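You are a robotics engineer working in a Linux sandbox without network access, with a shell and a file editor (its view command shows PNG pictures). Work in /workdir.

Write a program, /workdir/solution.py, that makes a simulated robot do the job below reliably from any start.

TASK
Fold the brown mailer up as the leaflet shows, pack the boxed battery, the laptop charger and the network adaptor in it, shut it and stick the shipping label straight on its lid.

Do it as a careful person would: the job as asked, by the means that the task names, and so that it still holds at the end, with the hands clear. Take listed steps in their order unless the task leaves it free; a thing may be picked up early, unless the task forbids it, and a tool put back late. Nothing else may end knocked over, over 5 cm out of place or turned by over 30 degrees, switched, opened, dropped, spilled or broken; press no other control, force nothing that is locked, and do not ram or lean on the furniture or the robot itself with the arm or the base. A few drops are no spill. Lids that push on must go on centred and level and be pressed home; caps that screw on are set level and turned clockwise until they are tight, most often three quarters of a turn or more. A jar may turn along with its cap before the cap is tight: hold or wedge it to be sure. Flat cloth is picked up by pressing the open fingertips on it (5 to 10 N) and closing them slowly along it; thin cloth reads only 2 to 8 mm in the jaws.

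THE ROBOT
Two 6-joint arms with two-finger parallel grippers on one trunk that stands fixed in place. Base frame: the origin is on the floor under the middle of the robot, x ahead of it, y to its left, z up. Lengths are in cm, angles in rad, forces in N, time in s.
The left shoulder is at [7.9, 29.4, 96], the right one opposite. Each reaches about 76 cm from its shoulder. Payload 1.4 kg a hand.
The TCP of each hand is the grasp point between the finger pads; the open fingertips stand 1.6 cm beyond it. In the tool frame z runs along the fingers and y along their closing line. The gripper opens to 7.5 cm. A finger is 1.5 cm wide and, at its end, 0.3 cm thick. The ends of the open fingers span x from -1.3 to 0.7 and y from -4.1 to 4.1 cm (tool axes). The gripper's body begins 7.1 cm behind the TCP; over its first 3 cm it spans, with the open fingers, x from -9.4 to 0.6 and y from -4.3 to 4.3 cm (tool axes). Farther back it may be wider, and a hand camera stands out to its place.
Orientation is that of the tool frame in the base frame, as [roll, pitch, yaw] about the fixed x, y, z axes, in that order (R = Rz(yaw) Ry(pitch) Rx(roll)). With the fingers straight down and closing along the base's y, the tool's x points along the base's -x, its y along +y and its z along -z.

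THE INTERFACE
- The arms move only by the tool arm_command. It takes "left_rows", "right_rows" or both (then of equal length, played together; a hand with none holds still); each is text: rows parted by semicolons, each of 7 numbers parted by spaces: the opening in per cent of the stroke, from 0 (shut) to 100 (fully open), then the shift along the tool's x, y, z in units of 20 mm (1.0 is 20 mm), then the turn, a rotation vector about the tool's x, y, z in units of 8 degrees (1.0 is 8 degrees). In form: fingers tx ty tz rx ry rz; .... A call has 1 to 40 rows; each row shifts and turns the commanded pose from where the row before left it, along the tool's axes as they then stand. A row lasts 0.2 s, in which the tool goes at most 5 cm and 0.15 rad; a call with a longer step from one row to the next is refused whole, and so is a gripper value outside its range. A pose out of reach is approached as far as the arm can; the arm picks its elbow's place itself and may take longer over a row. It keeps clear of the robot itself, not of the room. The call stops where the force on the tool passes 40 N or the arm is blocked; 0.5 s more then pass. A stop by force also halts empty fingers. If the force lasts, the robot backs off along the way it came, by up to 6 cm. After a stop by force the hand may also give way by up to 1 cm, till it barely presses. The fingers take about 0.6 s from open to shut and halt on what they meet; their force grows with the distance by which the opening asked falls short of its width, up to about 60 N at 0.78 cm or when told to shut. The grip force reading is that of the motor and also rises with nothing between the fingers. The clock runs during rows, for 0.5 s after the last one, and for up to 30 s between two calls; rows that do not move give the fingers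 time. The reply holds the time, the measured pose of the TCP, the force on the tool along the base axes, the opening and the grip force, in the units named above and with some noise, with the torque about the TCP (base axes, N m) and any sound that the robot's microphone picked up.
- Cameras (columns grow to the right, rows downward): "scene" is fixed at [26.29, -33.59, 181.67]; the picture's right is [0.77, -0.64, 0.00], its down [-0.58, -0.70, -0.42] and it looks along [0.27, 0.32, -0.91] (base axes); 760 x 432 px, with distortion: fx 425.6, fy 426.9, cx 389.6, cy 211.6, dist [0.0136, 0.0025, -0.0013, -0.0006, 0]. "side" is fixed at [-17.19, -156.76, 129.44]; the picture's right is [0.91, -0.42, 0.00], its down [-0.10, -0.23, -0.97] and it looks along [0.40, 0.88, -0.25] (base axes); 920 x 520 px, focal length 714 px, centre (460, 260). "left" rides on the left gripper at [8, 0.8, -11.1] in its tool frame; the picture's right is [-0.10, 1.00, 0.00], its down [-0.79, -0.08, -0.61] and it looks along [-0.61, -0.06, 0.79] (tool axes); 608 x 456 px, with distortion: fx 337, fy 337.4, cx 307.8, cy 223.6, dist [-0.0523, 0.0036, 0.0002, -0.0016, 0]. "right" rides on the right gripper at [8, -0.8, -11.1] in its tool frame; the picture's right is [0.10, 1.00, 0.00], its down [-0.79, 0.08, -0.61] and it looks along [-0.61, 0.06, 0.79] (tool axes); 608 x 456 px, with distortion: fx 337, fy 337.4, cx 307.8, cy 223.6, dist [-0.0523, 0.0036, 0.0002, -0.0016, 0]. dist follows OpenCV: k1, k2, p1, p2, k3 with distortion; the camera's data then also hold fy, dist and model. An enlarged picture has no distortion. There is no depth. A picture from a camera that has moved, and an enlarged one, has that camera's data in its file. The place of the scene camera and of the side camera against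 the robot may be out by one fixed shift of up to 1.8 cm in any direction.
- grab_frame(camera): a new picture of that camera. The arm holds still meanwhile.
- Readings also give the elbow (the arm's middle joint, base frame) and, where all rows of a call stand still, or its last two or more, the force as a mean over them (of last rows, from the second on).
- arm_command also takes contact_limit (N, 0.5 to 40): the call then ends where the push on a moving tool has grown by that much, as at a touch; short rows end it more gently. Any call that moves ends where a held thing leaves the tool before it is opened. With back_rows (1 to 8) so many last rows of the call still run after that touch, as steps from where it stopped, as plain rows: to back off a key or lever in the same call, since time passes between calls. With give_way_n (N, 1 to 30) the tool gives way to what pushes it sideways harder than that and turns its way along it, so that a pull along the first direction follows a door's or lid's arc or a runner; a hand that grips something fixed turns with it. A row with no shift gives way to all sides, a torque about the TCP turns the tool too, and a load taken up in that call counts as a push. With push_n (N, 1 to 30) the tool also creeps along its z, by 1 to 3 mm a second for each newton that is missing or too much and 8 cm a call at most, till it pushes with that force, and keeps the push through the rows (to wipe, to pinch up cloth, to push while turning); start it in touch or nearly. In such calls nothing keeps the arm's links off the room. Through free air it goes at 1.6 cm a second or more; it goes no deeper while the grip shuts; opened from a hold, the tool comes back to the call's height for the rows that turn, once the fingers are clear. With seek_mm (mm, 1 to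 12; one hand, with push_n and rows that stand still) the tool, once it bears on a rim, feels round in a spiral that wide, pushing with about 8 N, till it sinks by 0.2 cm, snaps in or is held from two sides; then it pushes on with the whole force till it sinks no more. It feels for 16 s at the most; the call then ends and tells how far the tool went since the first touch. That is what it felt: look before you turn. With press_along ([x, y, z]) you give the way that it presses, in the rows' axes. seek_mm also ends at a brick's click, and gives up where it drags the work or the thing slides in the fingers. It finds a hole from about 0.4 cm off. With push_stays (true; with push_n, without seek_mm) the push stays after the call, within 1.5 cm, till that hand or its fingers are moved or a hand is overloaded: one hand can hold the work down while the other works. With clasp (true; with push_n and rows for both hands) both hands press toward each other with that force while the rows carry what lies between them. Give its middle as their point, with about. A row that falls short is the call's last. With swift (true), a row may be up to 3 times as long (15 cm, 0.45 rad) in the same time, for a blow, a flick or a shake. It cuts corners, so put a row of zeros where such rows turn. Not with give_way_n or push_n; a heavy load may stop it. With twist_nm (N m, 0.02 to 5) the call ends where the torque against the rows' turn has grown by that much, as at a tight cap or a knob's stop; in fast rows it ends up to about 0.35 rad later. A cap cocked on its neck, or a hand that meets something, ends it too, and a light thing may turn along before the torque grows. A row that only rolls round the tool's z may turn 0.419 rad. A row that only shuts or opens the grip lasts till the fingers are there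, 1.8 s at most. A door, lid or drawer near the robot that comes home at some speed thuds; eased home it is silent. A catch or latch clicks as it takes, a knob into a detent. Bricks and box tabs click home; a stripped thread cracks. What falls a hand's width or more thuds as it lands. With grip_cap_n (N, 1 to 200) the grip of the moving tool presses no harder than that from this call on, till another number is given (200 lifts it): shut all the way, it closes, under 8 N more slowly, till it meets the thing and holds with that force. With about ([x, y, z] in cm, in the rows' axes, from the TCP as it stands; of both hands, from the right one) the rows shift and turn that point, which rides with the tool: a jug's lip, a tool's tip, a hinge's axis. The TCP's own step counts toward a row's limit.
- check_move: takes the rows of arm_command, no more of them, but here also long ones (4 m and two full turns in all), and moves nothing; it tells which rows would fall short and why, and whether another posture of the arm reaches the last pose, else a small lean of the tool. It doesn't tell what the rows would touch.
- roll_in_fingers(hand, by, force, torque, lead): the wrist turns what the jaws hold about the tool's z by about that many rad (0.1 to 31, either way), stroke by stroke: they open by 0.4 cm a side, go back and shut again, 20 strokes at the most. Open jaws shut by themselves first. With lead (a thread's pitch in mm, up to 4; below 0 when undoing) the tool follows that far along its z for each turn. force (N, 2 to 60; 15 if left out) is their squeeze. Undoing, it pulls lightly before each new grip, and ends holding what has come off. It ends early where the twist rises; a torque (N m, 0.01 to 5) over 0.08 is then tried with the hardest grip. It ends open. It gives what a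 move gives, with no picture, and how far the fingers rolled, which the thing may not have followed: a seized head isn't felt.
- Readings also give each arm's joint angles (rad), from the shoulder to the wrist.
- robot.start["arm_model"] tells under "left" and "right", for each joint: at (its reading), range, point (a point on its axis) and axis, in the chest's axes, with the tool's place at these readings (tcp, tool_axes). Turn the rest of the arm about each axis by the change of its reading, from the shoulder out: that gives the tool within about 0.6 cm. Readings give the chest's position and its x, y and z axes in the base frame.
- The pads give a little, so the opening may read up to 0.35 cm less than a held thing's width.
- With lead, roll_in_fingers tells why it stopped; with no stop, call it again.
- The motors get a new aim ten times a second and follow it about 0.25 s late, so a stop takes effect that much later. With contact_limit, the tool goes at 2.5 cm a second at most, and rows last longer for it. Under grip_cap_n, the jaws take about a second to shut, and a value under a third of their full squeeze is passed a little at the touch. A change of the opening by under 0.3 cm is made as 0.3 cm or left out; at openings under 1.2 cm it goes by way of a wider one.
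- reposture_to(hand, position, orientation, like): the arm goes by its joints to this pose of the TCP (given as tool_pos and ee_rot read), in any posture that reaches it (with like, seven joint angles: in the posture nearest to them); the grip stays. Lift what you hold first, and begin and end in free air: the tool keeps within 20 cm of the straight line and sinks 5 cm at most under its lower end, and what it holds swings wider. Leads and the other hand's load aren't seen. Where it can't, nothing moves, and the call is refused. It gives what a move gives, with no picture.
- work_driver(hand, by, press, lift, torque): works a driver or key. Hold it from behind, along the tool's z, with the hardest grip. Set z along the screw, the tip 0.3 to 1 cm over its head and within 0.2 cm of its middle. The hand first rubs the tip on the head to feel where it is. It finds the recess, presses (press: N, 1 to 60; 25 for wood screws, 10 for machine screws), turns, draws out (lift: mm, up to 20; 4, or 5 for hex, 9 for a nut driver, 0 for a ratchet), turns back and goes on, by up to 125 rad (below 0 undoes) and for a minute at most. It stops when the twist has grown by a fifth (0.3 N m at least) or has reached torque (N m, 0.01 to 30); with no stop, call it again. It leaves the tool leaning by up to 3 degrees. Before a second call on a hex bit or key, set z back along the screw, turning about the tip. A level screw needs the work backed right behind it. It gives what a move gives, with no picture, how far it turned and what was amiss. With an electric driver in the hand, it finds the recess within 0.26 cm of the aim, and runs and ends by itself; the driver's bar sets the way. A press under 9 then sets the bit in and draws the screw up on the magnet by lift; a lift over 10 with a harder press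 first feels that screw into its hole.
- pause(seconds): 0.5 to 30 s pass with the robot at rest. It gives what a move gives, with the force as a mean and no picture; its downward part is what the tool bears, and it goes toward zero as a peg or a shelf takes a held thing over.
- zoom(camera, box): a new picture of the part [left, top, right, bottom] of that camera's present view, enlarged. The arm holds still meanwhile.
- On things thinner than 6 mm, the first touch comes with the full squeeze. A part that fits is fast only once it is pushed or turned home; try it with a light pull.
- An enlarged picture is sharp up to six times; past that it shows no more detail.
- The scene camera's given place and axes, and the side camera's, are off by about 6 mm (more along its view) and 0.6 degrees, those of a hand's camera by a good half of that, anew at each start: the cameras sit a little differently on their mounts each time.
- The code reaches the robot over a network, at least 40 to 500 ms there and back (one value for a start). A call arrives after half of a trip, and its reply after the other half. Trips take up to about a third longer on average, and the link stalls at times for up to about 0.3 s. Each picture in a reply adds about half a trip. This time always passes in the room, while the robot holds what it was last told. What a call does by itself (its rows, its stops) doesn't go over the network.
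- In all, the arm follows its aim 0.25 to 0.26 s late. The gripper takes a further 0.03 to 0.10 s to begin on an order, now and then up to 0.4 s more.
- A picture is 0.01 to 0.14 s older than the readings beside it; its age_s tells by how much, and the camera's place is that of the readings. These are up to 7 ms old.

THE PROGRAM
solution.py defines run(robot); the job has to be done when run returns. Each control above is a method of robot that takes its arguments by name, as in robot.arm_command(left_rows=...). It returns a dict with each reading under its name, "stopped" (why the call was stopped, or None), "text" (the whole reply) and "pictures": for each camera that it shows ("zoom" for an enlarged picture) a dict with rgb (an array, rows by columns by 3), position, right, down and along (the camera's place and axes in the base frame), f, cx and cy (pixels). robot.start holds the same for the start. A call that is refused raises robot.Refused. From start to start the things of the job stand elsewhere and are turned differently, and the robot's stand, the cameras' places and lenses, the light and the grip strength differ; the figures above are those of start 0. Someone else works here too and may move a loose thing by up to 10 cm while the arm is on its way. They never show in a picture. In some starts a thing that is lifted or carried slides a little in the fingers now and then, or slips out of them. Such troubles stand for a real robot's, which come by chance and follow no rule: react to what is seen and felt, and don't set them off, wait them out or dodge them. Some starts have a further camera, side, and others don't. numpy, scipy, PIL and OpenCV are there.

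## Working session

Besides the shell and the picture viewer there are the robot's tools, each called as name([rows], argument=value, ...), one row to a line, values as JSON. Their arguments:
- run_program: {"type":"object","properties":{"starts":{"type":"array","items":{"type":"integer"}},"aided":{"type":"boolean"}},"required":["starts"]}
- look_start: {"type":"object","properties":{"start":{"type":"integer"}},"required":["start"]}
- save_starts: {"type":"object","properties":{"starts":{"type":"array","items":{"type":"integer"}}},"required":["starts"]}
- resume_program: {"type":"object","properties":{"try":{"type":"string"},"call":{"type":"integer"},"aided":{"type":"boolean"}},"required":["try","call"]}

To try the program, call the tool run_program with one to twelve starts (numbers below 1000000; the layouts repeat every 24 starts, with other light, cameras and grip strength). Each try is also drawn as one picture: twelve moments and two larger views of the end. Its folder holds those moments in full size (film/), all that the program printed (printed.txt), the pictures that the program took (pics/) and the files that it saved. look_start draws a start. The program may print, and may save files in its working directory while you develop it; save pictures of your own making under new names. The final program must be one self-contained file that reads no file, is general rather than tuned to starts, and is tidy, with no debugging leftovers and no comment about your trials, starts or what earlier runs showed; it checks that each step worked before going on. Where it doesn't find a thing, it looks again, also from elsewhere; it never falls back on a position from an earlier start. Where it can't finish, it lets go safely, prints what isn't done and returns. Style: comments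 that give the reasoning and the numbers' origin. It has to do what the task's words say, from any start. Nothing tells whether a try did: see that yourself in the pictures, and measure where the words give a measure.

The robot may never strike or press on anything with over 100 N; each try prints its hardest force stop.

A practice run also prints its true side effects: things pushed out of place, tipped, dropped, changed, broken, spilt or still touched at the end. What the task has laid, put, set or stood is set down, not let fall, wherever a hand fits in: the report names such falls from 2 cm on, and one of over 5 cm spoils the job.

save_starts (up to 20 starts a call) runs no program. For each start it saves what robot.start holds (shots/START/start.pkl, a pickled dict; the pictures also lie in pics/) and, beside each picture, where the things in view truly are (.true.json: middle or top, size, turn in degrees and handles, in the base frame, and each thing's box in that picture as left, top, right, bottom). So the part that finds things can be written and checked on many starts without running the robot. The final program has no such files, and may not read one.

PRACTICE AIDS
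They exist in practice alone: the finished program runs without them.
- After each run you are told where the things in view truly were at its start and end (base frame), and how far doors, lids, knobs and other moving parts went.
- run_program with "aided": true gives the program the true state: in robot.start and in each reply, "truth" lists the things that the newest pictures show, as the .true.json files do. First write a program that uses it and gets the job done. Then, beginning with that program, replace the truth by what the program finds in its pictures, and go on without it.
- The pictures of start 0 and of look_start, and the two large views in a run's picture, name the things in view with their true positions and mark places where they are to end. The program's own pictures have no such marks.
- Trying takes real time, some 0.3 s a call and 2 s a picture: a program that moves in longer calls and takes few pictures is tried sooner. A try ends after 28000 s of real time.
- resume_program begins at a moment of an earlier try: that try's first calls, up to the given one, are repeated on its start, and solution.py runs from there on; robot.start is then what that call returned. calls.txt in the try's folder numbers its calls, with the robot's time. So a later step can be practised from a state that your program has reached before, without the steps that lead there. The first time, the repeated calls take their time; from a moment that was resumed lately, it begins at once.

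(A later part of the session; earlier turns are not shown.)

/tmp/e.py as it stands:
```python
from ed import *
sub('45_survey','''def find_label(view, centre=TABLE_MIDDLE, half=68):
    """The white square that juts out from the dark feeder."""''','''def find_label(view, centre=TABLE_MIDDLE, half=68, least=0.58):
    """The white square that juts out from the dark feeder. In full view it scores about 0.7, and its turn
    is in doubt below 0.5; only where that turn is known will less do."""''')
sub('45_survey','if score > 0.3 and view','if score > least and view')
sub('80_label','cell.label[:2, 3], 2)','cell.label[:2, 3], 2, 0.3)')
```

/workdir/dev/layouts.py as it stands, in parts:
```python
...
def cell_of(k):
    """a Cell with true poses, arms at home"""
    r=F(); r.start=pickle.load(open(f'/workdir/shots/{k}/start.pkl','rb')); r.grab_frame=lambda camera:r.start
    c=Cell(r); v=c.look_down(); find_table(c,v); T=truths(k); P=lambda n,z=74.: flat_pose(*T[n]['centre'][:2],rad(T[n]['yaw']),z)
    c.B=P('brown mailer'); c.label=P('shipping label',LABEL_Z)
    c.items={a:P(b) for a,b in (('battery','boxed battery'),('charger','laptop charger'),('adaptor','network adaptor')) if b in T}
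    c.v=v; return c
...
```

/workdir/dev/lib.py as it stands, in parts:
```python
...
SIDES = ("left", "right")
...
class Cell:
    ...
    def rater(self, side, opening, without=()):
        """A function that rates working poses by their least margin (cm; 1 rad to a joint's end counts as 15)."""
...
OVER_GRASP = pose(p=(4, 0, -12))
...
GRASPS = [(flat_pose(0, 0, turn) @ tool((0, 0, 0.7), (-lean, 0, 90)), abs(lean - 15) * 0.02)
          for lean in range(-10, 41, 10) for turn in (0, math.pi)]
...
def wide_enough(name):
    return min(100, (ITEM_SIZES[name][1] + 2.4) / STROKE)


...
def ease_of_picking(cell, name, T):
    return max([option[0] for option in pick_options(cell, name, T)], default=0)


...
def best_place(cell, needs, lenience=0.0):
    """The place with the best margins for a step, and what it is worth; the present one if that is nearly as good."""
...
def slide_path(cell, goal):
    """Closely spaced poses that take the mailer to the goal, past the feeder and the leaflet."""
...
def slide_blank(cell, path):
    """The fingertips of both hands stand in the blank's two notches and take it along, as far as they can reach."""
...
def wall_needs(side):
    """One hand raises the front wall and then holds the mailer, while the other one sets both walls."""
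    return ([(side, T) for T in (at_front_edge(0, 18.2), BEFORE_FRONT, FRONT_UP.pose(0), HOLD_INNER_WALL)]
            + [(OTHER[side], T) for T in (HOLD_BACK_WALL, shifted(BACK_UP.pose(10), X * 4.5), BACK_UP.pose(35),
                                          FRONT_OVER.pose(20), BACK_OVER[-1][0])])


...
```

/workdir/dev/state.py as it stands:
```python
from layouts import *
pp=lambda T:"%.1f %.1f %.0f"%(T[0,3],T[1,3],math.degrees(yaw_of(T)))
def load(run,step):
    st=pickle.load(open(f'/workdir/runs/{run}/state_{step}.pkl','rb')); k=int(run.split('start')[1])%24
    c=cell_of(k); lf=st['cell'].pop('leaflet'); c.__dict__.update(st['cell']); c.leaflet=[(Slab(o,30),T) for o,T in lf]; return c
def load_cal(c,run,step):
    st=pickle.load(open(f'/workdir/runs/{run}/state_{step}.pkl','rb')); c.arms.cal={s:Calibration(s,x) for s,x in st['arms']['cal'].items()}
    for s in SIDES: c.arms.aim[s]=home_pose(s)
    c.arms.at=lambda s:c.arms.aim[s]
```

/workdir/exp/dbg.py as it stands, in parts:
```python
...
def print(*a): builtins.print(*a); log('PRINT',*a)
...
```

```bash
cd /workdir; cat dev/ed.py; sed -i "s#'45_survey'#'src/45_survey.py'#; s#'80_label'#'src/80_label.py'#" /tmp/e.py; cd dev; PYTHONPATH=. python3 /tmp/e.py; cd ..; python3 build.py exp/dbg.py exp/trk.py exp/a.py; cat src/53_items.py
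```

```text
def sub(path,a,b):
    path='/workdir/'+path; s=open(path).read(); assert s.count(a)==1,(path,s.count(a),a); open(path,'w').write(s.replace(a,b))
def redef(path,name,text):
    import re
    path='/workdir/'+path; s=open(path).read(); m=re.search(r'^def %s\(.*?(?=^\S|\Z)'%name,s,re.S|re.M) if False else None
    i=s.index('def %s('%name); j=re.search(r'\n\n\n(?=\S)|\Z',s[i:]).start()+i
    open(path,'w').write(s[:i]+text.strip('\n')+(s[j:] if j<len(s) else '\n'))


# ---------------------------------------------------------------------------
# Handling the battery, the charger and the adaptor
# ---------------------------------------------------------------------------
GRIP_FORCE = 20  # enough for their weight, and gentle on the battery's carton
# The hand's camera sees the whole of an item from here (given in the frame of the grasp).
OVER_GRASP = pose(p=(4, 0, -12))
# Across the item's middle, with the fingertips 0.7 cm above its underside; a slight lean costs least.
GRASPS = [(flat_pose(0, 0, turn) @ tool((0, 0, 0.7), (-lean, 0, 90)), abs(lean - 15) * 0.02)
          for lean in range(-10, 41, 10) for turn in (0, math.pi)]


class Floor:
    """How far each point of the table lies from some parts and balls, seen from above."""

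    def __init__(self, cell, parts, balls=()):
        self.table, free = cell.table, np.ones((280, 280), np.uint8)
        for slab, T in parts:
            cv2.fillConvexPoly(free, cv2.convexHull(self.pixels(apply(T, slab.corners))), 0)
        for ball in balls:
            cv2.circle(free, self.pixels(ball).tolist(), math.ceil(2 * ball[3]), 0, -1)
        self.map = cv2.distanceTransform(free, cv2.DIST_L2, 5) / 2

    @staticmethod
    def pixels(points):
        return np.int32(np.clip(np.round((points[..., :2] + (0, 70)) * 2), 0, 279))

    def gap(self, points):
        u, v = self.pixels(points).T
        return float(self.map[v, u].min())

    def inside(self, points):
        """How far points lie from the table's edge."""
        x0, x1, y0, y1 = self.table
        return min((points[..., :2] - (x0, y0)).min(), ((x1, y1) - points[..., :2]).min())


def rim_of(parts):
    return np.vstack([apply(T, slab.rim) for slab, T in parts])


def other_items(cell, name):
    return [part for other, T in cell.items.items() if other != name for part in item_parts(other, T)]


def same_way_round(T, like):
    return T if T[:3, 0] @ like[:3, 0] > 0 else T @ flat_pose(0, 0, math.pi)


def locate(cell, name):
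    """Look for an item where it was, and else all over the table."""
    if name in cell.items:
        last = cell.items.pop(name)
        view = cell.look_down(square_round(last, 22))
        mask_known(cell, view)
        T = find_item(view, name, last[:2, 3], 13)
        if T is not None:
            cell.items[name] = same_way_round(T, last)
            return
    if cell.pinching:
        unpinch(cell)
    look_for(cell, lambda: name in cell.items, lambda view: survey(cell, view, [name]))
    if name not in cell.items:
        raise Trouble("the %s is nowhere to be seen" % name)


def wide_enough(name):
    return min(100, (ITEM_SIZES[name][1] + 2.4) / STROKE)


def pick_options(cell, name, T):
    """(margin, side, grasp) for the ways in which an item that lies at T can be picked up."""
    options = []
    for side in SIDES:
        rate = cell.rater(side, wide_enough(name), [name])
        for G, cost in GRASPS:
            margin = rate([T @ G, shifted(T @ G, UP * 3), T @ G @ OVER_GRASP])
            if margin > 0.6:
                options.append((min(margin, 2.5) - cost, side, G))
    return sorted(options, key=lambda option: -option[0])


def ease_of_picking(cell, name, T):
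    return max([option[0] for option in pick_options(cell, name, T)], default=0)


def trailing(cell, side, point, way, turn):
    """Shut fingertips at a point, on their way over the table. As far as the reach allows they trail the wrist,
    which is 25.6 cm from them: ahead of it they would dig in."""
    out = (point - apply(cell.arms.cal[side].foot, SHOULDER[side])) * (1, 1, 0)
    wrist = out + 8 * way
    back = (out - wrist * min(1, 46.5 / np.linalg.norm(wrist))) / 25.6
    down = math.sqrt(max(1 - back @ back, 0.2))
    return tool(point, frame(back - UP * down, -out) @ rot(UP * rad(turn)))


def nudge(cell, name):
    """Push an item that can't be grasped where it lies a little way toward a place where it can."""
    T, (length, width, _) = cell.items[name], ITEM_SIZES[name]
    floor, best = Floor(cell, cell.fixtures() + mailer_parts(cell.B, cell.angles)), (0.3, None)
    for heading in np.radians(np.arange(0, 360, 30)):
        way = rot(UP * heading) @ X
        behind = 1 / max(abs(way[0]) / length * 2, abs(way[1]) / width * 2)
        after = T @ pose(p=way * 6)
        rim = rim_of(item_parts(name, after))
        if floor.inside(rim) < 2 or floor.gap(rim) < 1:
            continue
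        points = apply(T, [UP * 0.6 - way * (behind + 2.5), UP * 0.6 + way * (6 - behind)])
        nearer = min(np.linalg.norm((T[:3, 3] - s)[:2]) for s in SHOULDER.values()) \
            - min(np.linalg.norm((after[:3, 3] - s)[:2]) for s in SHOULDER.values())
        worth = 0.1 * nearer + ease_of_picking(cell, name, after)
        for side, turn in itertools.product(SIDES, (0, 90, -90)):
            poses = [trailing(cell, side, point, T[:3, :3] @ way / 2, turn) for point in points]
            margin = cell.rater(side, 0, [name])([shifted(poses[0], UP * 4), *poses])
            if margin > 0.5 and min(margin, 1.5) + worth > best[0]:
                best = (min(margin, 1.5) + worth, side, poses)
    if best[1] is None:
        raise Trouble("the %s is out of reach" % name)
    _, side, (start, end) = best
    cell.go(side, shifted(start, UP * 4), 0)
    cell.arms.move(side, [start, end, end, blend(end, start, 0.4), shifted(blend(end, start, 0.4), UP * 4)], 5)
    cell.go_home(side)


def pick_up(cell, name, side, G):
    """Grasp and lift an item, after a last look from close by."""
    arms, last = cell.arms, cell.items[name]
    cell.go(side, last @ G @ OVER_GRASP, wide_enough(name))
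    T = find_item(cell.look_from(side), name, last[:2, 3], 4)
    if T is None or np.linalg.norm(same_way_round(T, last) - last) > 2.5:
        raise Trouble("the %s is not where it was" % name)
    cell.items[name] = same_way_round(T, last)
    T = cell.items[name] @ G
    arms.move(side, [T @ pose(p=-UP * 3)], 10)
    push = arms.settle(side)
    view = cell.look_from(side)
    audit_item(cell, "pick", [view], name, cell.items[name], refit_item([view], name, cell.items[name]))
    T = refit_item([view], name, cell.items[name]) @ G
    arms.move(side, [(T @ pose(p=-UP * 3), push)] * 2 + [(T, push)], 6)
    if arms.lag(side)[2] < -0.9:
        raise Trouble("a finger has come down on the %s" % name)
    arms.set_opening(side, 0, 7, grip_cap_n=GRIP_FORCE)
    say(Hand(cell, side), "grip " + name)
    if min(abs(arms.width(side) + 0.15 - size) for size in ITEM_SIZES[name][1:]) > 0.5:
        raise Trouble("the %s is not between the fingers" % name)
    cell.holding = side
    del cell.items[name]
    arms.move(side, [shifted(T, UP * 2.8)], 6, carrying=True)


def as_load(name, G):
    return placed(inv(G), np.column_stack([rim_of(item_parts(name, pose()))[::2],
                                           np.full(len(ITEM_SLABS[name].rim[::2]), ITEM_SIZES[name][2] / 2)]))


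def let_go(cell, side, opening):
    cell.holding = None
    cell.arms.set_opening(side, opening)
    cell.arms.move(side, [shifted(cell.arms.aim[side], UP * 9)], 7)


def put_aside(cell, name, busy, B, suits=lambda spot: True):
    """Move an item off the busy floor, to a handy place that stays so while the mailer is folded at B."""
    T, options = cell.items[name], pick_options(cell, name, cell.items[name])
    if not options:
        return nudge(cell, name)
    taken = Floor(cell, cell.fixtures() + other_items(cell, name))
    # The ends of the blank and the hands that fold them will need this much; behind the lid no hand can get at it.
    wanted, behind = Floor(cell, [(block(68, 32, 1), B)]), Floor(cell, [(block(36, 30, 1), B @ pose(p=Y * 15))])
    spots = []
    for x, y, yaw in itertools.product(np.arange(22, 61, 1.5), range(-58, 59, 2), np.radians((0, 45, 90, 135))):
        spot = flat_pose(x, y, yaw, TABLE_Z)
        rim = rim_of(item_parts(name, spot))
        room = min(busy.gap(rim), taken.gap(rim) - 1.5, busy.inside(rim) + 1)
        reach = np.hypot(x - 6, abs(y) - 30)
        if room > 1.9 and 22 < reach < 56:
            worth = min(room, 4) + min(wanted.gap(rim), 2) + 3 * min(behind.gap(rim), 2) - 0.15 * max(reach - 46, 0)
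            spots.append((worth - 0.05 * np.linalg.norm(spot - T), spot))
    for _, spot in sorted(spots, key=lambda spot: -spot[0])[:600]:
        ways = ((side, G, goal) for (_, side, G), goal in itertools.product(options[:8], (spot, spot @ flat_pose(0, 0, math.pi)))
                if cell.rater(side, wide_enough(name), [name])([goal @ G, shifted(goal @ G, UP * 9)]) > 1)
        # It has to be easy to pick up again.
        way = ease_of_picking(cell, name, spot) > 1.8 and suits(spot) and next(ways, None)
        if way:
            side, G, goal = way
            pick_up(cell, name, side, G)
            cell.go(side, shifted(goal @ G, UP * 2.8), margin=1.8, speed=14, load=as_load(name, G))
            cell.arms.move(side, [goal @ G] * 2, 5, carrying=True)
            let_go(cell, side, wide_enough(name))
            cell.items[name] = goal
            return cell.go_home(side)
    raise Trouble("there is no place for the %s" % name)
```

```bash
cd /workdir; cat > /tmp/t.py <<'EOF'
from state import *
import lib
for k in (2,8,9,10,12,14,15,16,17,18,19):
    c=cell_of(k); load_cal(c,f'135_start{k}','ready')
    print(k,{n:('%.1f'%ease_of_picking(c,n,T),pp(T)) for n,T in c.items.items()})
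for k,run in ((11,'131_start11'),(12,'135_start12'),(15,'135_start15'),(18,'135_start18'),(19,'135_start19'),(2,'135_start2')):
    c=cell_of(k); load_cal(c,run,'ready'); c.items={}
    class Stop(Exception): pass
    def go(*a,**kw): raise Stop
    c.go=go
    notes=[]
    lib.note=lambda *a:notes.append(a)
    for i in range(8):
        goal,w=best_place(c,wall_needs(c) if 'cell' in wall_needs.__code__.co_varnames[:wall_needs.__code__.co_argcount] else wall_needs(),0.4*min(i,3))
        if goal is c.B: break
        path=slide_path(c,goal)
        try: slide_blank(c,path)
        except Stop: pass
        n=notes[-1][1]; c.B=path[n-1]
    print(k,notes,pp(c.B),'%.1f'%w)
EOF
time dev/py /tmp/t.py; cat src/60_fold.py
```

```text
2 {'battery': ('2.4', '58.7 35.0 -123'), 'charger': ('2.4', '39.9 42.4 -35'), 'adaptor': ('2.4', '54.7 -20.4 161')}
8 {'battery': ('0.0', '50.7 36.2 78'), 'charger': ('2.4', '37.3 41.3 -82'), 'adaptor': ('2.4', '28.9 -42.4 -94')}
9 {'battery': ('2.4', '54.6 42.4 57'), 'charger': ('2.4', '35.0 46.7 -83'), 'adaptor': ('1.2', '49.6 -25.3 17')}
10 {'battery': ('2.4', '35.9 37.7 -99'), 'charger': ('2.2', '62.1 20.1 -177'), 'adaptor': ('2.4', '30.4 -34.3 -54')}
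12 {'battery': ('2.2', '66.7 27.1 -3'), 'charger': ('1.0', '49.6 35.5 153'), 'adaptor': ('2.4', '38.6 -50.2 136')}
14 {'battery': ('2.4', '52.0 40.3 109'), 'charger': ('2.4', '31.2 43.1 69'), 'adaptor': ('2.4', '36.7 -32.8 -91')}
15 {'battery': ('2.4', '54.6 46.0 23'), 'charger': ('2.4', '36.5 45.6 -72'), 'adaptor': ('2.4', '31.9 -27.8 62')}
16 {'battery': ('0.0', '58.6 26.4 80'), 'charger': ('2.4', '44.9 33.5 121'), 'adaptor': ('2.4', '53.8 -23.3 -92')}
17 {'battery': ('0.0', '56.3 42.3 -80'), 'charger': ('2.4', '40.1 38.3 157'), 'adaptor': ('2.4', '35.0 -16.1 -124')}
18 {'battery': ('2.4', '40.9 26.0 -12'), 'charger': ('2.4', '30.1 11.0 158'), 'adaptor': ('0.0', '27.8 -36.9 95')}
19 {'battery': ('0.0', '58.3 30.8 -99'), 'charger': ('2.4', '48.2 28.4 51'), 'adaptor': ('2.4', '44.7 -29.5 129')}


# ---------------------------------------------------------------------------
# Leaflet step 2: the front and back walls
# ---------------------------------------------------------------------------
HOLD_BACK_WALL = tool((4.4, 8.7, 0.3), (-47, 2, 94))
HOLD_MIDDLE = tool((1, 0, 0.3), (-11, 3, 17))
HOLD_INNER_WALL = tool((20.5, 0, 0.3), (-40, 0, 90))
FRONT_LEANS = {0: (-16, 35, 90), 90: (-22, 40, 90)}
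FRONT_UP = Fold("front", "front", (5, -10.5, -0.5), FRONT_LEANS, 26)
BEFORE_FRONT = tool((5, -13.8, 0.5), (-16, 16, 90))
FRONT_OVER = Fold("front", "front", (-4, -10.9, -0.5), FRONT_LEANS, 24)
# The back wall is raised by the flap's edge, with the side of a finger 2.8 cm above its tip.
BACK_UP = Fold("back", "flap", (8.7, 24.5, -0.9), {12: (-42, 34, -15), 60: (-62, 22, -15), 100: (-55, 5, -15)},
               28, tip=np.array([0.3, 0, -1.2]))


def at_front_edge(angle, radius=17.02):
    """An open finger's pad against the front edge, which swings about the back crease."""
    point = (4, 4.9 - radius * math.cos(rad(angle)), radius * math.sin(rad(angle)) + 0.05)
    return one_finger(point, (-6, 13 - 0.3 * angle, 92), 45, -Y)


def crack(hand):
    """No finger gets under flat card, but a rubber pad pressed against its edge lifts it by friction.
    That bends the back crease, after which the front edge stays clear of the table."""
    def rising(angle, force):
        force = np.interp(angle, (3, 12, 30, 45), (6, force, force, min(force, 9)))
        return at_front_edge(angle), rot(-X * rad(angle)) @ (0, force, 2)

    before = at_front_edge(0, 18.2)
    # A stiff crease needs more friction, but too hard a push would buckle a soft blank.
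    for force in (7, 11, 12, 11, 12):
        hand.go(shifted(before, UP * 3), 45, margin=1.5)
        # The joints' friction takes up some 3 N, so it needs more to be sure that the tip is right down.
        hand.move([before, (before, -8 * UP), (before, -8 * UP)], 4)
        hand.move([(at_front_edge(0), (0, 2, -7)), (at_front_edge(0), (0, 7, -6)), (at_front_edge(0), (0, 7, -3))], 3)
        say(hand, "edge")
        # Once the edge has slipped off the pad, nothing stands against the push and the hand runs ahead.
        for angles in ((3, 9, 15, 21), (27, 33, 39, 45, 45)):
            if np.linalg.norm(hand.lag()) < 1.8:
                hand.move([rising(angle, force) for angle in angles], 12)
                say(hand, "a%d" % angles[-1])
        if np.linalg.norm(hand.lag()) < 1.8:
            return hand.move([at_front_edge(45), at_front_edge(25, 18.5), at_front_edge(14, 19)], 8)
        note("slip")
        hand.move([shifted(hand.aim, UP * 3)], 8)
    raise Trouble("the front edge slips off the finger")


def under_front(angle, front):
    """Shut fingertips under the front wall, which swings with the bottom about the back crease."""
    F = panel_frames({"bottom": angle, "front": front})["front"]
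    point = np.maximum(apply(F, (5, -10.6, -0.55)), (-np.inf, -np.inf, 0.6))
    return tool(point, (-16, 35 + 0.15 * angle, 90)), F[:3, 2] * 2 * (angle > 0)


def hold_flat(hand):
    """Press the mailer on the table by the far part of an end wall. If it has tipped up, the fingers follow it down."""
    tilt = rad(hand.cell.angles["bottom"])
    hand.press(HOLD_INNER_WALL, 25, max(100 - 120 * abs(tilt), 55), (0, 8 - 8 * math.cos(tilt), 4 + 8 * math.sin(tilt)))
    hand.cell.angles["bottom"] = 0


def raise_front(cell, hand, count):
    cell.back_off()
    holder, front = hand.other, max(cell.angles["front"] - 5, 0)
    holder.press(HOLD_BACK_WALL, 20)
    holder.move([(HOLD_BACK_WALL, (0, -4, -21))])
    if cell.angles["front"] + cell.angles["bottom"] < 9:
        crack(hand)
        hand.move([shifted(BEFORE_FRONT, UP * 2.5)], 8, 0)
    else:
        hand.go(shifted(BEFORE_FRONT, UP * 2.5), 0, margin=1.5)
    hand.move([BEFORE_FRONT, under_front(0, 0)], 4)
    # The back crease has to be bent so far that the lid stays off the table for all its weight.
    angles = np.linspace(0, 56 + 3 * count, 8)
    hand.move([under_front(angle, front) for angle in angles], 10)
    cell.arms.wait(2 + 2 * count)
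    say(hand, "tipped")
    hand.move([under_front(angle, front) for angle in angles[::-1]], 12)
    cell.angles.update(bottom=20, back=20)
    holder.draw_off(UP * 5)
    holder.move([shifted(HOLD_MIDDLE, UP * 5), shifted(HOLD_MIDDLE, UP * 3)])
    holder.move([HOLD_MIDDLE, (HOLD_MIDDLE, -20 * UP)], 4)
    say(hand, "under")
    hand.move(FRONT_UP.sweep((5 + front, 0.5), (30 + front / 2, 1.2), (60, 1)), 5)
    FRONT_UP.lead(hand, 60, 90, ([0], [1]))
    say(hand, "apex")
    hand.move(FRONT_UP.sweep((90, 1), (35, 0)), 10)
    cell.angles.update(bottom=0, front=42)
    hand.draw_off((2, -3, 3))
    # The hands change parts, so that the mailer is never let go.
    hold_flat(hand)
    holder.leave(UP * 5)


def behind_lid(back, lid, panel, point, lean, moment, drag=0.0):
    F = panel_frames({"back": back, "lid": lid})[panel]
    return tool(apply(F, (*point, -0.5)), lean), (F[:3, 2] - drag * F[:3, 1]) * moment / (point[1] - 4.9)


# Past upright the lid would take the bend in place of the back crease, so the finger slides down to the wall.
BACK_OVER = [behind_lid(*row) for row in (
    (104, 10, "flap", (6.5, 23.5), (-42, -8, -15), 30), (112, 8, "lid", (6, 19.5), (-37, -12, -15), 30, 0.4),
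    (122, 4, "lid", (5, 15), (-33, -12, -15), 30, 0.4), (131, 0, "back", (3, 11.6), (-28, -12, -15), 30, 0.4),
    (138, 0, "back", (3, 11.4), (-28, -8, -15), 50), (144, 0, "back", (3, 11.4), (-28, -4, -15), 90))]
BACK_EASED = [behind_lid(*row) for row in (
    (130, 0, "back", (3, 11.4), (-28, -8, -15), 20), (112, 0, "lid", (5, 15), (-33, -12, -15), 10),
    (95, 0, "flap", (6.5, 23.5), (-42, -8, -15), 3), (70, 0, "flap", (8, 23.5), (-55, 0, -15), 0))]


def get_behind_lid(cell, hand):
    """Come in from the side, behind the leaning lid; gives the angle at which the finger then stands."""
    angle = np.clip(cell.angles["back"] + cell.angles["lid"] * 0.6 - 9, 10, 70)
    hand.go(shifted(BACK_UP.pose(angle), X * np.interp(angle, (10, 40), (4.5, 7))), 0)
    hand.move([BACK_UP.pose(angle)], 8)
    return angle


def overbend_back(cell, hand):
    hold_flat(hand.other)
    angle = get_behind_lid(cell, hand)
    hand.move(BACK_UP.sweep((angle, 0), (angle + 20, 1), (105, 1)), 12)
    hand.move(BACK_OVER, 8)
    cell.arms.wait(4)  # a crease goes on yielding for some seconds
    say(hand, "apex")
    hand.move(BACK_EASED, 12)
    cell.angles.update(back=80, lid=2)
    hand.leave(X * 10)


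def overbend_front(cell, hand):
    hold_flat(hand.other)
    angle = max(cell.angles["front"] - 25, 10)
    hand.go(shifted(FRONT_OVER.pose(angle), (0, -2.5, 1)), 0, margin=1.5)
    hand.move(FRONT_OVER.sweep((angle, 0), (90, 1), (133, 1.3)), 12)
    hand.move(FRONT_OVER.sweep((133, 1.3), (143, 3.3)), 8)
    cell.arms.wait(4)
    say(hand, "apex")
    hand.move(FRONT_OVER.sweep((143, 2), (70, 0)))
    cell.angles["front"] = 82
    hand.leave((0, -2, 5))


def wall_needs(side):
    """One hand raises the front wall and then holds the mailer, while the other one sets both walls."""
    return ([(side, T) for T in (at_front_edge(0, 18.2), BEFORE_FRONT, FRONT_UP.pose(0), HOLD_INNER_WALL)]
            + [(OTHER[side], T) for T in (HOLD_BACK_WALL, shifted(BACK_UP.pose(10), X * 4.5), BACK_UP.pose(35),
                                          FRONT_OVER.pose(20), BACK_OVER[-1][0])])


def fold_walls(cell):
    hand = Hand(cell, max(SIDES, key=lambda side: best_place(cell, wall_needs(side))[1]))
    make_room(cell, wall_needs(hand.side))
    fold_until(cell, "raise the front wall", dict(front=28, back=7), ["lid"], lambda n: raise_front(cell, hand, n))
    fold_until(cell, "set the back wall", dict(back=66, lid=-20), ["flap", "left back ear", "right back ear"],
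               lambda _: overbend_back(cell, hand.other))
    fold_until(cell, "set the front wall", dict(front=70), [], lambda _: overbend_front(cell, hand.other))
    hand.leave(UP * 4)


# ---------------------------------------------------------------------------
# Leaflet steps 3 to 5: ears, outer walls, inner walls. One hand holds the
# mailer by its front wall or by its lid, which also keeps that wall upright.
# ---------------------------------------------------------------------------
WAY_OFF = {"front": (1, -0.5, 6), "lid": (9.5, 0, 1.5)}


def on_front_wall(angle):
    return tool(on_panel("front", (6, -9.1, 0), {"front": angle}), rot(X * rad(90 - angle)) @ axes(-20, 0, 90))


def on_lid(lid, back=89):
    """Pinching the lid's edge, between its hinge and the wing."""
    turned = panel_frames({"back": back, "lid": lid})["lid"] @ inv(panel_frames({"back": 90})["lid"])
    return turned @ tool((7.8, 4.9, 12), (-63, -1, -90))


def pinch(hand, panel="front", angle=88):
    """Take hold of the front wall or the lid, stand that wall at an angle, and press the mailer on the table with it."""
    cell, wall = hand.cell, "front" if panel == "front" else "back"
    if (cell.pinching, cell.pinched) != (hand.side, panel):
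        unpinch(cell)
        T = on_front_wall(cell.angles[wall]) if panel == "front" else on_lid(cell.angles["lid"], cell.angles[wall])
        hand.go(shifted(T, WAY_OFF[panel]), 55, margin=1.5)
        hand.move([T], 10)
        hand.set_opening(0, 4, grip_cap_n=200)
        cell.pinching, cell.pinched = hand.side, panel
        if not 0.1 < cell.arms.width(hand.side) < 0.5:
            raise Trouble("the %s is not between the fingers" % panel)
    elif abs(cell.angles[wall] - angle) < 2.5:
        return
    held, force = (on_front_wall(angle), 15) if panel == "front" else (on_lid(0, angle), 10)
    hand.move([(held, cell.arms.push[hand.side][2] * UP), (held, -force * UP)], 8)
    cell.angles.update({wall: angle, "lid": cell.angles["lid"] * (panel == "front")})


def unpinch(cell):
    if cell.pinching:
        hand, cell.pinching = Hand(cell, cell.pinching), None
        hand.move([hand.aim])
        hand.set_opening(45)
        hand.leave(WAY_OFF[cell.pinched])
        inspect(cell, ["front"] if cell.pinched == "front" else ["back", "lid"])


def ear_fold(wall, angle=88):
    y, lean = (-6.8, (-58, 15, -10)) if wall == "front" else (6.8, (-55, 35, -30))
    return Fold("right %s ear" % wall, "right %s ear" % wall, (13.1, y, -0.6), {0: lean}, 9, {wall: angle})


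def fold_ear(cell, hand, wall, count):
    # Past upright a wall would lower its ear onto the flat end wall, where it jams. By the lid it is held less surely.
    pinch(hand.other, *(("front", 88 - 4 * count) if wall == "front" else ("lid", 85 - 4 * count)))
    name = hand.own(wall + " ear")
    fold, first = ear_fold(wall, cell.angles[wall]), min(cell.angles[name] - 25, 45)
    hand.go(shifted(fold.pose(first), (3, 0, 1)), 0, margin=1.5)
    hand.move(fold.sweep((first, 0), (first + 45, 1), (90, 1), (138, 1 + 0.5 * count)), 6)
    cell.arms.wait(3)
    say(hand, "apex")
    hand.move(fold.sweep((138, 1), (65, 0)), 10)
    cell.angles[name] = 85
    hand.leave((6, 0, 3))


def fold_ears(cell, hand, walls):
    make_room(cell, end_needs(hand.side) + [(hand.other.side, shifted(on_lid(0), WAY_OFF["lid"]))], hand.other.side)
    for wall in walls:
        fold_until(cell, "fold in the %s %s ear" % (hand.side, wall), {hand.own(wall + " ear"): 60}, [],
                   lambda n: fold_ear(cell, hand, wall, n))


def behind_end_wall(outer, roll, y, lean=(-52, 20, -8), force=0.0, opening=0):
    """The inner finger on the outside of the inner wall, near its end; roll is the bend of the two top creases."""
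    F = panel_frames({"right outer": outer, "right top": roll / 2, "right inner": roll / 2})["right inner"]
    point = apply(F, (np.interp(roll, (10, 60), (23.3, 22.6)), y, -0.5))
    point[2] = max(point[2], 1.0)  # pushed along the table, the fingertip would dig in
    return one_finger(point, lean, opening, -X), F[:3, 2] * force, opening


def rolling(outer, roll, force=0.0):
    """The fingers open as they roll the inner wall over, so that one of them stays outside the outer wall."""
    share, upright = np.interp(roll, (10, 90), (0, 1)), np.interp(outer, (45, 90), (0, 1))
    return behind_end_wall(outer, roll, 0.8 + 1.2 * share, (-52 + 32 * share * upright, 28 + 5 * (upright + share), 8 * share - 8),
                           force, np.clip((roll - 10) * 2.5, 0, 100))


def raise_end_wall(cell, hand, count):
    """The holding hand lifts the whole mailer a little, so that a finger gets under the flat wall."""
    holder, under = hand.other, behind_end_wall(0, 0, -2)[0]
    pinch(holder)
    hand.go(shifted(under, (4, 0, 3)), 0, margin=1.5)
    hand.move([shifted(under, X * 4)], 8)
    held = holder.aim
    holder.move([held, shifted(held, UP * (4.6 + count))], 6)
    hand.move([under], 10)
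    holder.move([held, (held, -15 * UP)], 5)
    say(hand, "under")
    hand.move([behind_end_wall(a, 0, -2, force=1.3) for a in range(5, 96, 10)], 8)
    cell.arms.wait(2)
    say(hand, "apex")
    hand.move([behind_end_wall(a, 0, -2) for a in range(85, 24, -10)])
    cell.angles[hand.own("outer")] = 36
    hand.leave((4, 0, 1))


def straighten_back(cell, hand):
    angle = get_behind_lid(cell, hand)
    hand.move(BACK_UP.sweep((angle, 0), (96, 0.6)))
    say(hand, "apex", BACK_UP.tip)
    hand.move(BACK_UP.sweep((96, 0.5), (72, 0)))
    cell.angles["back"] = 84
    hand.leave(X * 10)


def astride_end_wall(angle, reach, push=(0, 0, 0), opening=None, tx=0):
    """One finger outside the upright outer wall, the other on the inner wall, which hangs from its top
    at an angle below level, at some reach from there."""
    x, _, z = np.array([9.63, 0, 7.45]) + rot(-Y * rad(angle)) @ (-reach, 0, 0.15)
    opening = opening or (10.47 - x) / STROKE
    return one_finger((x, 2.5, z), (tx, 40, 0), opening, -X), push, opening


def below_end_wall(outer, force=0.0):
    """The outer one of the open fingers on the outside of the outer wall."""
    F = panel_frames({"right outer": outer})["right outer"]
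    lean = between(outer, (70, 90), ((-52, 28, -8), (-25, 38, 0)))
    return one_finger(apply(F, (15.7, 2, -0.3)), lean, 100, X), F[:3, 2] * force


def roll_end_wall(cell, hand):
    first = max(cell.angles[hand.own("outer")] - 22, 8)
    if cell.angles[hand.own("top")] + cell.angles[hand.own("inner")] < 50:
        hand.go(shifted(rolling(first, 0)[0], (4, 0, 0.5)), 0, margin=1.5)
        hand.move([rolling(a, 0) for a in np.linspace(first, 40, 4)] + [rolling(a, 5, 1.3) for a in range(55, 96, 10)], 10)
        say(hand, "up")
        hand.move([rolling(90, roll, 2.5) for roll in range(10, 101, 10)], 6)
    else:
        # A wall that has sprung open again stands half rolled; pushed by its end, it would jam on the ears.
        hand.go(shifted(below_end_wall(first)[0], (5, 0, 1)), 100, margin=1.5)
        hand.move([below_end_wall(a, a / 30) for a in np.linspace(first, 90, 8)], 6)
    say(hand, "rolled")
    hand.move([astride_end_wall(*row) for row in (
        (15, 4.5, (0, 0, -3), 80, -10), (25, 4.4, (-1, 0, -4), 67), (45, 4.6, (-2, 0, -4)),
        (58, 5, (-2, 0, -3)), (70, 5, (-1, 0, -2)), (80, 4.9), (90, 4.9))], 3)


def lock_end_wall(cell, hand, count):
    # The ear of a leaning back wall stands so high that it keeps the tab from its slot, and lifting the mailer
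    # has let that wall sag. Once one end is locked, it holds the front wall and mostly the back wall too.
    first = cell.angles[hand.other.own("outer")] < 80
    pinch(hand.other, "front" if first or cell.angles["back"] > 84 else "lid", 89)
    if first and (count == 0 or cell.angles["back"] < 83):
        straighten_back(cell, hand)
    cell.arms.clicked = False
    T = astride_end_wall(90, 5.2)[0]
    # A wall that is down but not locked stays where it is by friction.
    if cell.angles[hand.own("outer")] > 80 and cell.angles[hand.own("top")] + cell.angles[hand.own("inner")] > 160:
        hand.go(T @ pose(p=-UP * 9), 40, margin=1.5)
        hand.move([T], 6)
    else:
        roll_end_wall(cell, hand)
    # Right down, the two walls and the ears between them read 0.85 cm. Low fingers have the most leverage for that.
    for _ in range(3):
        hand.set_opening(0, 4)
        shut = cell.arms.width(hand.side)
        say(hand, "shut")
        if not 1.1 < shut < 2.2:
            break
        hand.move([hand.aim] * 2 + [shifted(T, -0.3 * UP)] * 2, 4, (shut + 0.6) / STROKE)
    if not 0.5 < shut < 1.6 or np.linalg.norm(hand.lag()) > 2:
        raise Trouble("the end wall is not between the fingers")
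    # The tab drops into its slot once the wall's top is pressed down (by the palm) and the walls are squeezed.
    hand.move([T] * 3, opening=22)
    snug = (shut + 0.06) / STROKE
    for force, opening in ((5, 22), (5, snug), (28, snug), (28, 22), (28, shut / STROKE), (28, 22), (32, snug), (32, snug - 2)):
        hand.move([(T, wrench(T, -force * UP, np.array([0.3, 0, -7.0])))] * 2, opening=opening)
        if cell.arms.clicked:
            break
    say(hand, "locked %s" % force)
    hand.set_opening(22)
    hand.move([T])
    hand.set_opening(40, 2)
    cell.angles.update({hand.own(part): 90 for part in ("outer", "top", "inner", "front ear", "back ear")})
    hand.leave(T[:3, 2] * -9)


def end_needs(side):
    return [(OTHER[side], on_front_wall(88))] + [(side, T) for T in (
        shifted(ear_fold("front").pose(-25), (3, 0, 1)), shifted(ear_fold("back").pose(-25), (3, 0, 1)),
        shifted(behind_end_wall(0, 0, -2)[0], X * 4), shifted(rolling(15, 0)[0], X * 4), astride_end_wall(90, 5)[0])]


def raise_end(cell, hand):
    make_room(cell, end_needs(hand.side), hand.other.side)
    fold_until(cell, "raise the %s wall" % hand.side, {hand.own("outer"): 18}, ["back"], lambda n: raise_end_wall(cell, hand, n))


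def roll_end(cell, hand):
    def look():
        # A click vouches for the inner wall, which is hard to see.
        inspect(cell, ["back", *map(hand.own, ("outer",) if cell.arms.clicked else ("outer", "top", "inner"))])

    leaning = [(hand.side, T) for T in (shifted(BACK_UP.pose(60), X * 7), BACK_UP.pose(96)) if cell.angles["back"] < 85]
    make_room(cell, end_needs(hand.side) + leaning, hand.other.side)
    until(cell, "lock the %s wall" % hand.side, lambda: cell.arms.clicked and cell.angles[hand.own("outer")] > 80,
          lambda n: lock_end_wall(cell, hand, n), look, 6)Traceback (most recent call last):
  File "/tmp/t.py", line 14, in <module>
    goal,w=best_place(c,wall_needs(c) if 'cell' in wall_needs.__code__.co_varnames[:wall_needs.__code__.co_argcount] else wall_needs(),0.4*min(i,3))
                                                                                                                          ~~~~~~~~~~^^
TypeError: wall_needs() missing 1 required positional argument: 'side'

real	0m1.844s
user	0m1.456s
sys	0m0.365s
```

```bash
cd /workdir; cat > /tmp/t.py <<'EOF'
from state import *
import lib
for k in (8,16,17,19):
    c=cell_of(k); print(k,'%.1f'%ease_of_picking(c,'battery',c.items['battery']),end=' ')
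    load_cal(c,f'135_start{k}','ready')
    for G,cost in GRASPS[::2]:
        T=c.items['battery']; print(['%.1f'%c.rater('left',wide_enough('battery'),['battery'])([E]) for E in (T@G,T@G@OVER_GRASP)],end='')
    print()
for k,run in ((11,'131_start11'),(12,'135_start12'),(15,'135_start15'),(18,'135_start18'),(19,'135_start19'),(2,'135_start2')):
    c=cell_of(k); load_cal(c,run,'ready'); c.items={}
    class Stop(Exception): pass
    def go(*a,**kw): raise Stop
    c.go=go
    notes=[]
    lib.note=lambda *a:notes.append(a)
    side=max(SIDES, key=lambda side: best_place(c, wall_needs(side))[1])
    for i in range(8):
        goal,w=best_place(c,wall_needs(side),0.4*min(i,3))
        if goal is c.B: break
        path=slide_path(c,goal)
        try: slide_blank(c,path)
        except Stop: pass
        n=notes[-1][1]; c.B=path[n-1]
    print(k,side,[n[1:] for n in notes],pp(c.B),'%.1f'%w)
EOF
time dev/py /tmp/t.py; grep -l nudge runs/13*/printed.txt; grep -h "aside" runs/135_start{8,16,17,19}/printed.txt
```

```text
8 0.0 ['-0.4', '-0.5']['-0.7', '-0.9']['-1.0', '-1.5']['-1.2', '-1.8']['-0.4', '-9.2']['-2.1', '-20.3']
16 0.0 ['0.6', '-6.9']['0.6', '-8.3']['-0.5', '-11.5']['-2.8', '-16.4']['-6.2', '-22.9']['-11.0', '-31.1']
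17 0.0 ['-5.3', '-11.8']['-2.8', '-9.4']['-1.3', '-8.8']['-0.8', '-9.8']['-1.5', '-12.7']['-3.4', '-17.5']
19 0.0 ['-4.8', '-10.8']['-0.6', '-6.1']['0.0', '-3.0']['0.9', '-1.6']['1.9', '-2.2']['2.8', '-4.6']
11 left [(12, 38, '1.2'), (26, 26, '3.2')] 40.5 0.0 -96 3.0
12 right [(15, 50, '3.9'), (17, 36, '1.0'), (25, 25, '1.6')] 40.5 -0.0 -89 3.0
15 left [(29, 46, '1.1'), (18, 18, '1.8')] 42.0 5.0 -96 2.9
18 left [(40, 40, '2.9')] 40.5 0.0 -103 2.9
19 right [(23, 46, '0.8'), (21, 21, '2.8')] 40.5 -0.0 -75 2.5
2 left [(5, 5, '5.3')] 40.5 2.5 -89 2.6
real	0m20.100s
user	0m19.350s
sys	0m0.222s
```

run_program(starts=[2,8,9,10,12,14,15,16,17,18,19,22], aided=true)

```text
start 2: the program ran to its end; ended at 817 s after 365 calls; force stops 0; side effects: sp box front is still touched; picture: runs/140_start2/film.png
truly, at the start (base frame, cm): brown mailer middle [40.6, 6.5, 74.1], turned -86.0 degrees; boxed battery middle [58.7, 35.0, 74.8], turned -123.0 degrees; brown mailer inside top [41.0, 6.5, 74.3], turned -86.0 degrees; laptop charger middle [39.9, 42.4, 75.1], turned -35.0 degrees; network adaptor middle [54.7, -20.4, 74.8], turned 161.0 degrees; shipping label middle [64.8, -32.1, 81.5], turned -76.0 degrees; brown mailer left inner wall middle [39.2, 28.3, 74.1], turned to 0.0 degrees (shut 90.0, open 0.0); brown mailer right inner wall middle [42.0, -15.3, 74.1], turned to 0.0 degrees (shut 90.0, open 0.0); brown mailer left wall top middle [39.4, 24.4, 74.1], turned to 0.0 degrees (shut 90.0, open 0.0); brown mailer left front ear middle [31.4, 18.1, 74.1], turned to -0.0 degrees (shut 90.0, open 0.0); brown mailer right wall top middle [41.8, -11.5, 74.1], turned to 0.0 degrees (shut 90.0, open 0.0); brown mailer left outer wall middle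 [39.7, 20.5, 74.1], turned to -0.0 degrees (shut 90.0, open 0.0); brown mailer right front ear middle [33.0, -6.2, 74.1], turned to -0.0 degrees (shut 90.0, open 0.0); brown mailer right outer wall middle [41.5, -7.5, 74.1], turned to -0.0 degrees (shut 90.0, open 0.0)
truly, at the end (base frame, cm): brown mailer middle [39.7, 6.5, 74.2], turned -88.0 degrees; boxed battery middle [59.9, 35.5, 74.8], turned 135.0 degrees; brown mailer inside top [40.1, 6.5, 74.3], turned -88.0 degrees; laptop charger middle [45.0, 47.4, 75.1], turned -45.0 degrees; network adaptor middle [50.6, -36.0, 74.8], turned -135.0 degrees; shipping label middle [64.8, -32.1, 81.5], turned -76.0 degrees; brown mailer left front ear middle [36.5, 16.4, 77.7], turned to 89.2 degrees (shut 90.0, open 0.0); brown mailer front wall middle [34.8, 6.3, 77.8], turned to 89.3 degrees (shut 90.0, open 0.0); brown mailer left back ear middle [42.9, 17.1, 78.0], turned to 78.5 degrees (shut 90.0, open 0.0); brown mailer left outer wall middle [39.1, 20.5, 74.2], turned to 0.1 degrees (shut 90.0, open 0.0); brown mailer back wall middle [45.4, 6.8, 77.7], turned to 76.9 degrees (shut 90.0, open 0.0); brown mailer left wall top middle [38.9, 24.5, 74.2], turned to -0.3 degrees (shut 90.0, open 0.0); brown mailer left lid wing middle [46.7, 18.7, 85.8], turned to 0.5 degrees (shut 90.0, open 0.0); brown mailer lid middle [47.2, 6.8, 85.9], turned to 0.8 degrees (shut 90.0, open 0.0); brown mailer right front ear middle [37.3, -3.5, 77.7], turned to 91.6 degrees (shut 90.0, open 0.0); brown mailer left inner wall middle [38.8, 28.4, 74.2], turned to 0.3 degrees (shut 90.0, open 0.0)
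truly, parts that move: brown mailer left inner wall turns from 90 (shut) to 0 (open) degrees: 0 at the start, 0 to 0.4 on the way, 0.3 at the end; brown mailer right inner wall turns from 90 (shut) to 0 (open) degrees: 0 at the start, -0.1 to 6.6 on the way, 1.3 at the end; brown mailer left wall top turns from 90 (shut) to 0 (open) degrees: 0 at the start, -0.3 to 0.2 on the way, -0.3 at the end; brown mailer left front ear turns from 90 (shut) to 0 (open) degrees: -0 at the start, -9.2 to 155.2 on the way, 89.2 at the end; brown mailer right wall top turns from 90 (shut) to 0 (open) degrees: 0 at the start, 0 to 7.2 on the way, 1.3 at the end; brown mailer left outer wall turns from 90 (shut) to 0 (open) degrees: -0 at the start, -0.1 to 3.8 on the way, 0.1 at the end; brown mailer right front ear turns from 90 (shut) to 0 (open) degrees: -0 at the start, -9.2 to 159 on the way, 91.6 at the end; brown mailer right outer wall turns from 90 (shut) to 0 (open) degrees: -0 at the start, -0 to 87.1 on the way, 44.1 at the end

start 8: the program ran to its end; ended at 173 s after 90 calls; force stops 0; side effects: none; picture: runs/140_start8/film.png
truly, at the start (base frame, cm): brown mailer middle [31.4, 4.0, 74.1], turned -106.0 degrees; boxed battery middle [50.7, 36.2, 74.8], turned 78.0 degrees; brown mailer inside top [31.8, 3.9, 74.3], turned -106.0 degrees; laptop charger middle [37.3, 41.3, 75.1], turned -82.0 degrees; network adaptor middle [28.9, -42.4, 74.8], turned -94.0 degrees; shipping label middle [52.6, -27.8, 81.5], turned -69.0 degrees; brown mailer left outer wall middle [35.2, 17.5, 74.1], turned to -0.0 degrees (shut 90.0, open 0.0); brown mailer left wall top middle [36.3, 21.3, 74.1], turned to 0.0 degrees (shut 90.0, open 0.0);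 brown mailer left inner wall middle [37.3, 25.0, 74.1], turned to 0.0 degrees (shut 90.0, open 0.0); brown mailer left front ear middle [26.6, 18.0, 74.1], turned to -0.0 degrees (shut 90.0, open 0.0); brown mailer left back ear middle [42.8, 13.4, 74.1], turned to 0.0 degrees (shut 90.0, open 0.0); brown mailer front wall middle [23.2, 6.3, 74.1], turned to -0.0 degrees (shut 90.0, open 0.0); brown mailer left lid wing middle [50.8, 10.8, 74.1], turned to 0.0 degrees (shut 90.0, open 0.0); brown mailer back wall middle [39.6, 1.7, 74.1], turned to -0.0 degrees (shut 90.0, open 0.0); brown mailer lid middle [47.7, -0.6, 74.1], turned to -0.0 degrees (shut 90.0, open 0.0); brown mailer right front ear middle [20.0, -5.4, 74.1], turned to -0.0 degrees (shut 90.0, open 0.0)
truly, at the end (base frame, cm): brown mailer middle [35.1, 2.6, 74.2], turned -92.0 degrees; boxed battery middle [50.7, 36.2, 74.8], turned 78.0 degrees; brown mailer inside top [35.5, 2.6, 74.3], turned -92.0 degrees; laptop charger middle [37.7, 44.4, 75.1], turned -45.0 degrees; network adaptor middle [28.9, -42.4, 74.8], turned -94.0 degrees; shipping label middle [52.6, -27.8, 81.5], turned -69.0 degrees; brown mailer left inner wall middle [36.0, 24.5, 74.2], turned to 0.0 degrees (shut 90.0, open 0.0); brown mailer left wall top middle [35.9, 20.6, 74.2], turned to 0.0 degrees (shut 90.0, open 0.0); brown mailer right inner wall middle [34.2, -19.2, 74.2], turned to 0.0 degrees (shut 90.0, open 0.0); brown mailer left outer wall middle [35.7, 16.6, 74.2], turned to -0.0 degrees (shut 90.0, open 0.0); brown mailer left front ear middle [27.2, 15.1, 74.2], turned to 0.0 degrees (shut 90.0, open 0.0); brown mailer right wall top middle [34.4, -15.4, 74.2], turned to 0.0 degrees (shut 90.0, open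 0.0); brown mailer right outer wall middle [34.5, -11.4, 74.2], turned to 0.0 degrees (shut 90.0, open 0.0); brown mailer right front ear middle [26.2, -9.2, 74.2], turned to 0.0 degrees (shut 90.0, open 0.0); brown mailer left back ear middle [44.0, 14.4, 74.2], turned to 0.0 degrees (shut 90.0, open 0.0); label feeder middle [56.8, -26.2, 77.7], turned -69.0 degrees
truly, parts that move: brown mailer left outer wall turns from 90 (shut) to 0 (open) degrees: -0 at the start, -0 to -0 on the way, -0 at the end; brown mailer left wall top turns from 90 (shut) to 0 (open) degrees: 0 at the start, 0 to 0 on the way, 0 at the end; brown mailer left inner wall turns from 90 (shut) to 0 (open) degrees: 0 at the start, 0 to 0 on the way, 0 at the end; brown mailer left front ear turns from 90 (shut) to 0 (open) degrees: -0 at the start, -0 to -0 on the way, 0 at the end; brown mailer left back ear turns from 90 (shut) to 0 (open) degrees: 0 at the start, 0 to 0 on the way, 0 at the end; brown mailer front wall turns from 90 (shut) to 0 (open) degrees: -0 at the start, -0 to -0 on the way, -0 at the end; brown mailer left lid wing turns from 90 (shut) to 0 (open) degrees: 0 at the start, 0 to 0 on the way, 0 at the end; brown mailer back wall turns from 90 (shut) to 0 (open) degrees: -0 at the start, -0 to -0 on the way, -0 at the end

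start 9: the program ran to its end; ended at 702 s after 305 calls; force stops 0; side effects: none; picture: runs/140_start9/film.png
truly, at the start (base frame, cm): brown mailer middle [45.6, 6.7, 74.1], turned -110.0 degrees; boxed battery middle [54.6, 42.4, 74.8], turned 57.0 degrees; brown mailer inside top [46.0, 6.6, 74.3], turned -110.0 degrees; laptop charger middle [35.0, 46.7, 75.1], turned -83.0 degrees; network adaptor middle [49.6, -25.3, 74.8], turned 17.0 degrees; shipping label middle [53.8, -37.0, 81.5], turned -91.0 degrees; brown mailer front wall middle [37.6, 9.6, 74.1], turned to -0.0 degrees (shut 90.0, open 0.0); brown mailer left front ear middle [41.9, 21.0, 74.1], turned to -0.0 degrees (shut 90.0, open 0.0); brown mailer right front ear middle [33.6, -1.8, 74.1], turned to -0.0 degrees (shut 90.0, open 0.0); brown mailer left outer wall middle [50.4, 19.9, 74.1], turned to -0.0 degrees (shut 90.0, open 0.0); brown mailer left wall top middle [51.8, 23.6, 74.1], turned to 0.0 degrees (shut 90.0, open 0.0); brown mailer right outer wall middle [40.8, -6.5, 74.1], turned to -0.0 degrees (shut 90.0, open 0.0); label feeder middle [58.3, -37.1, 77.7], turned -91.0 degrees; brown mailer left inner wall middle [53.1, 27.3, 74.1], turned to 0.0 degrees (shut 90.0, open 0.0); brown mailer back wall middle [53.7, 3.8, 74.1], turned to -0.0 degrees (shut 90.0, open 0.0); brown mailer right inner wall middle [38.2, -13.9, 74.1], turned to 0.0 degrees (shut 90.0, open 0.0)
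truly, at the end (base frame, cm): brown mailer middle [42.1, 3.1, 74.1], turned -96.0 degrees; boxed battery middle [49.9, 45.8, 74.8], turned 134.0 degrees; brown mailer inside top [42.5, 3.1, 74.3], turned -96.0 degrees; laptop charger middle [35.0, 46.7, 75.1], turned -83.0 degrees; network adaptor middle [40.4, -37.9, 74.8], turned 0.0 degrees; shipping label middle [53.8, -37.0, 81.5], turned -91.0 degrees; brown mailer left inner wall middle [44.5, 24.9, 74.2], turned to -0.0 degrees (shut 90.0, open 0.0); brown mailer left front ear middle [35.1, 16.1, 74.2], turned to 0.0 degrees (shut 90.0, open 0.0); brown mailer right inner wall middle [39.7, -18.6, 74.2], turned to -0.0 degrees (shut 90.0, open 0.0); brown mailer left wall top middle [44.1, 21.0, 74.2], turned to -0.0 degrees (shut 90.0, open 0.0); brown mailer left outer wall middle [43.6, 17.0, 74.2], turned to 0.1 degrees (shut 90.0, open 0.0); brown mailer right wall top middle [40.1, -14.8, 74.2], turned to -0.0 degrees (shut 90.0, open 0.0); brown mailer right outer wall middle [40.6, -10.8, 74.2], turned to 0.0 degrees (shut 90.0, open 0.0); brown mailer right front ear middle [32.4, -8.0, 74.2], turned to 0.0 degrees (shut 90.0, open 0.0); label feeder middle [58.3, -37.1, 77.7], turned -91.0 degrees; brown mailer left back ear middle [51.8, 14.3, 74.2], turned to 0.1 degrees (shut 90.0, open 0.0)
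truly, parts that move: brown mailer front wall turns from 90 (shut) to 0 (open) degrees: -0 at the start, -0.1 to 0.9 on the way, 0 at the end; brown mailer left front ear turns from 90 (shut) to 0 (open) degrees: -0 at the start, -0 to -0 on the way, 0 at the end; brown mailer right front ear turns from 90 (shut) to 0 (open) degrees: -0 at the start, -0 to -0 on the way, 0 at the end; brown mailer left outer wall turns from 90 (shut) to 0 (open) degrees: -0 at the start, -0 to 0.1 on the way, 0.1 at the end; brown mailer left wall top turns from 90 (shut) to 0 (open) degrees: 0 at the start, 0 to 0 on the way, -0 at the end; brown mailer right outer wall turns from 90 (shut) to 0 (open) degrees: -0 at the start, -0 to 0.1 on the way, 0 at the end; brown mailer left inner wall turns from 90 (shut) to 0 (open) degrees: 0 at the start, 0 to 0 on the way, -0 at the end; brown mailer back wall turns from 90 (shut) to 0 (open) degrees: -0 at the start, -0 to -0 on the way, -0 at the end

start 10: the program ran to its end; ended at 656 s after 263 calls; force stops 0; side effects: none; picture: runs/140_start10/film.png
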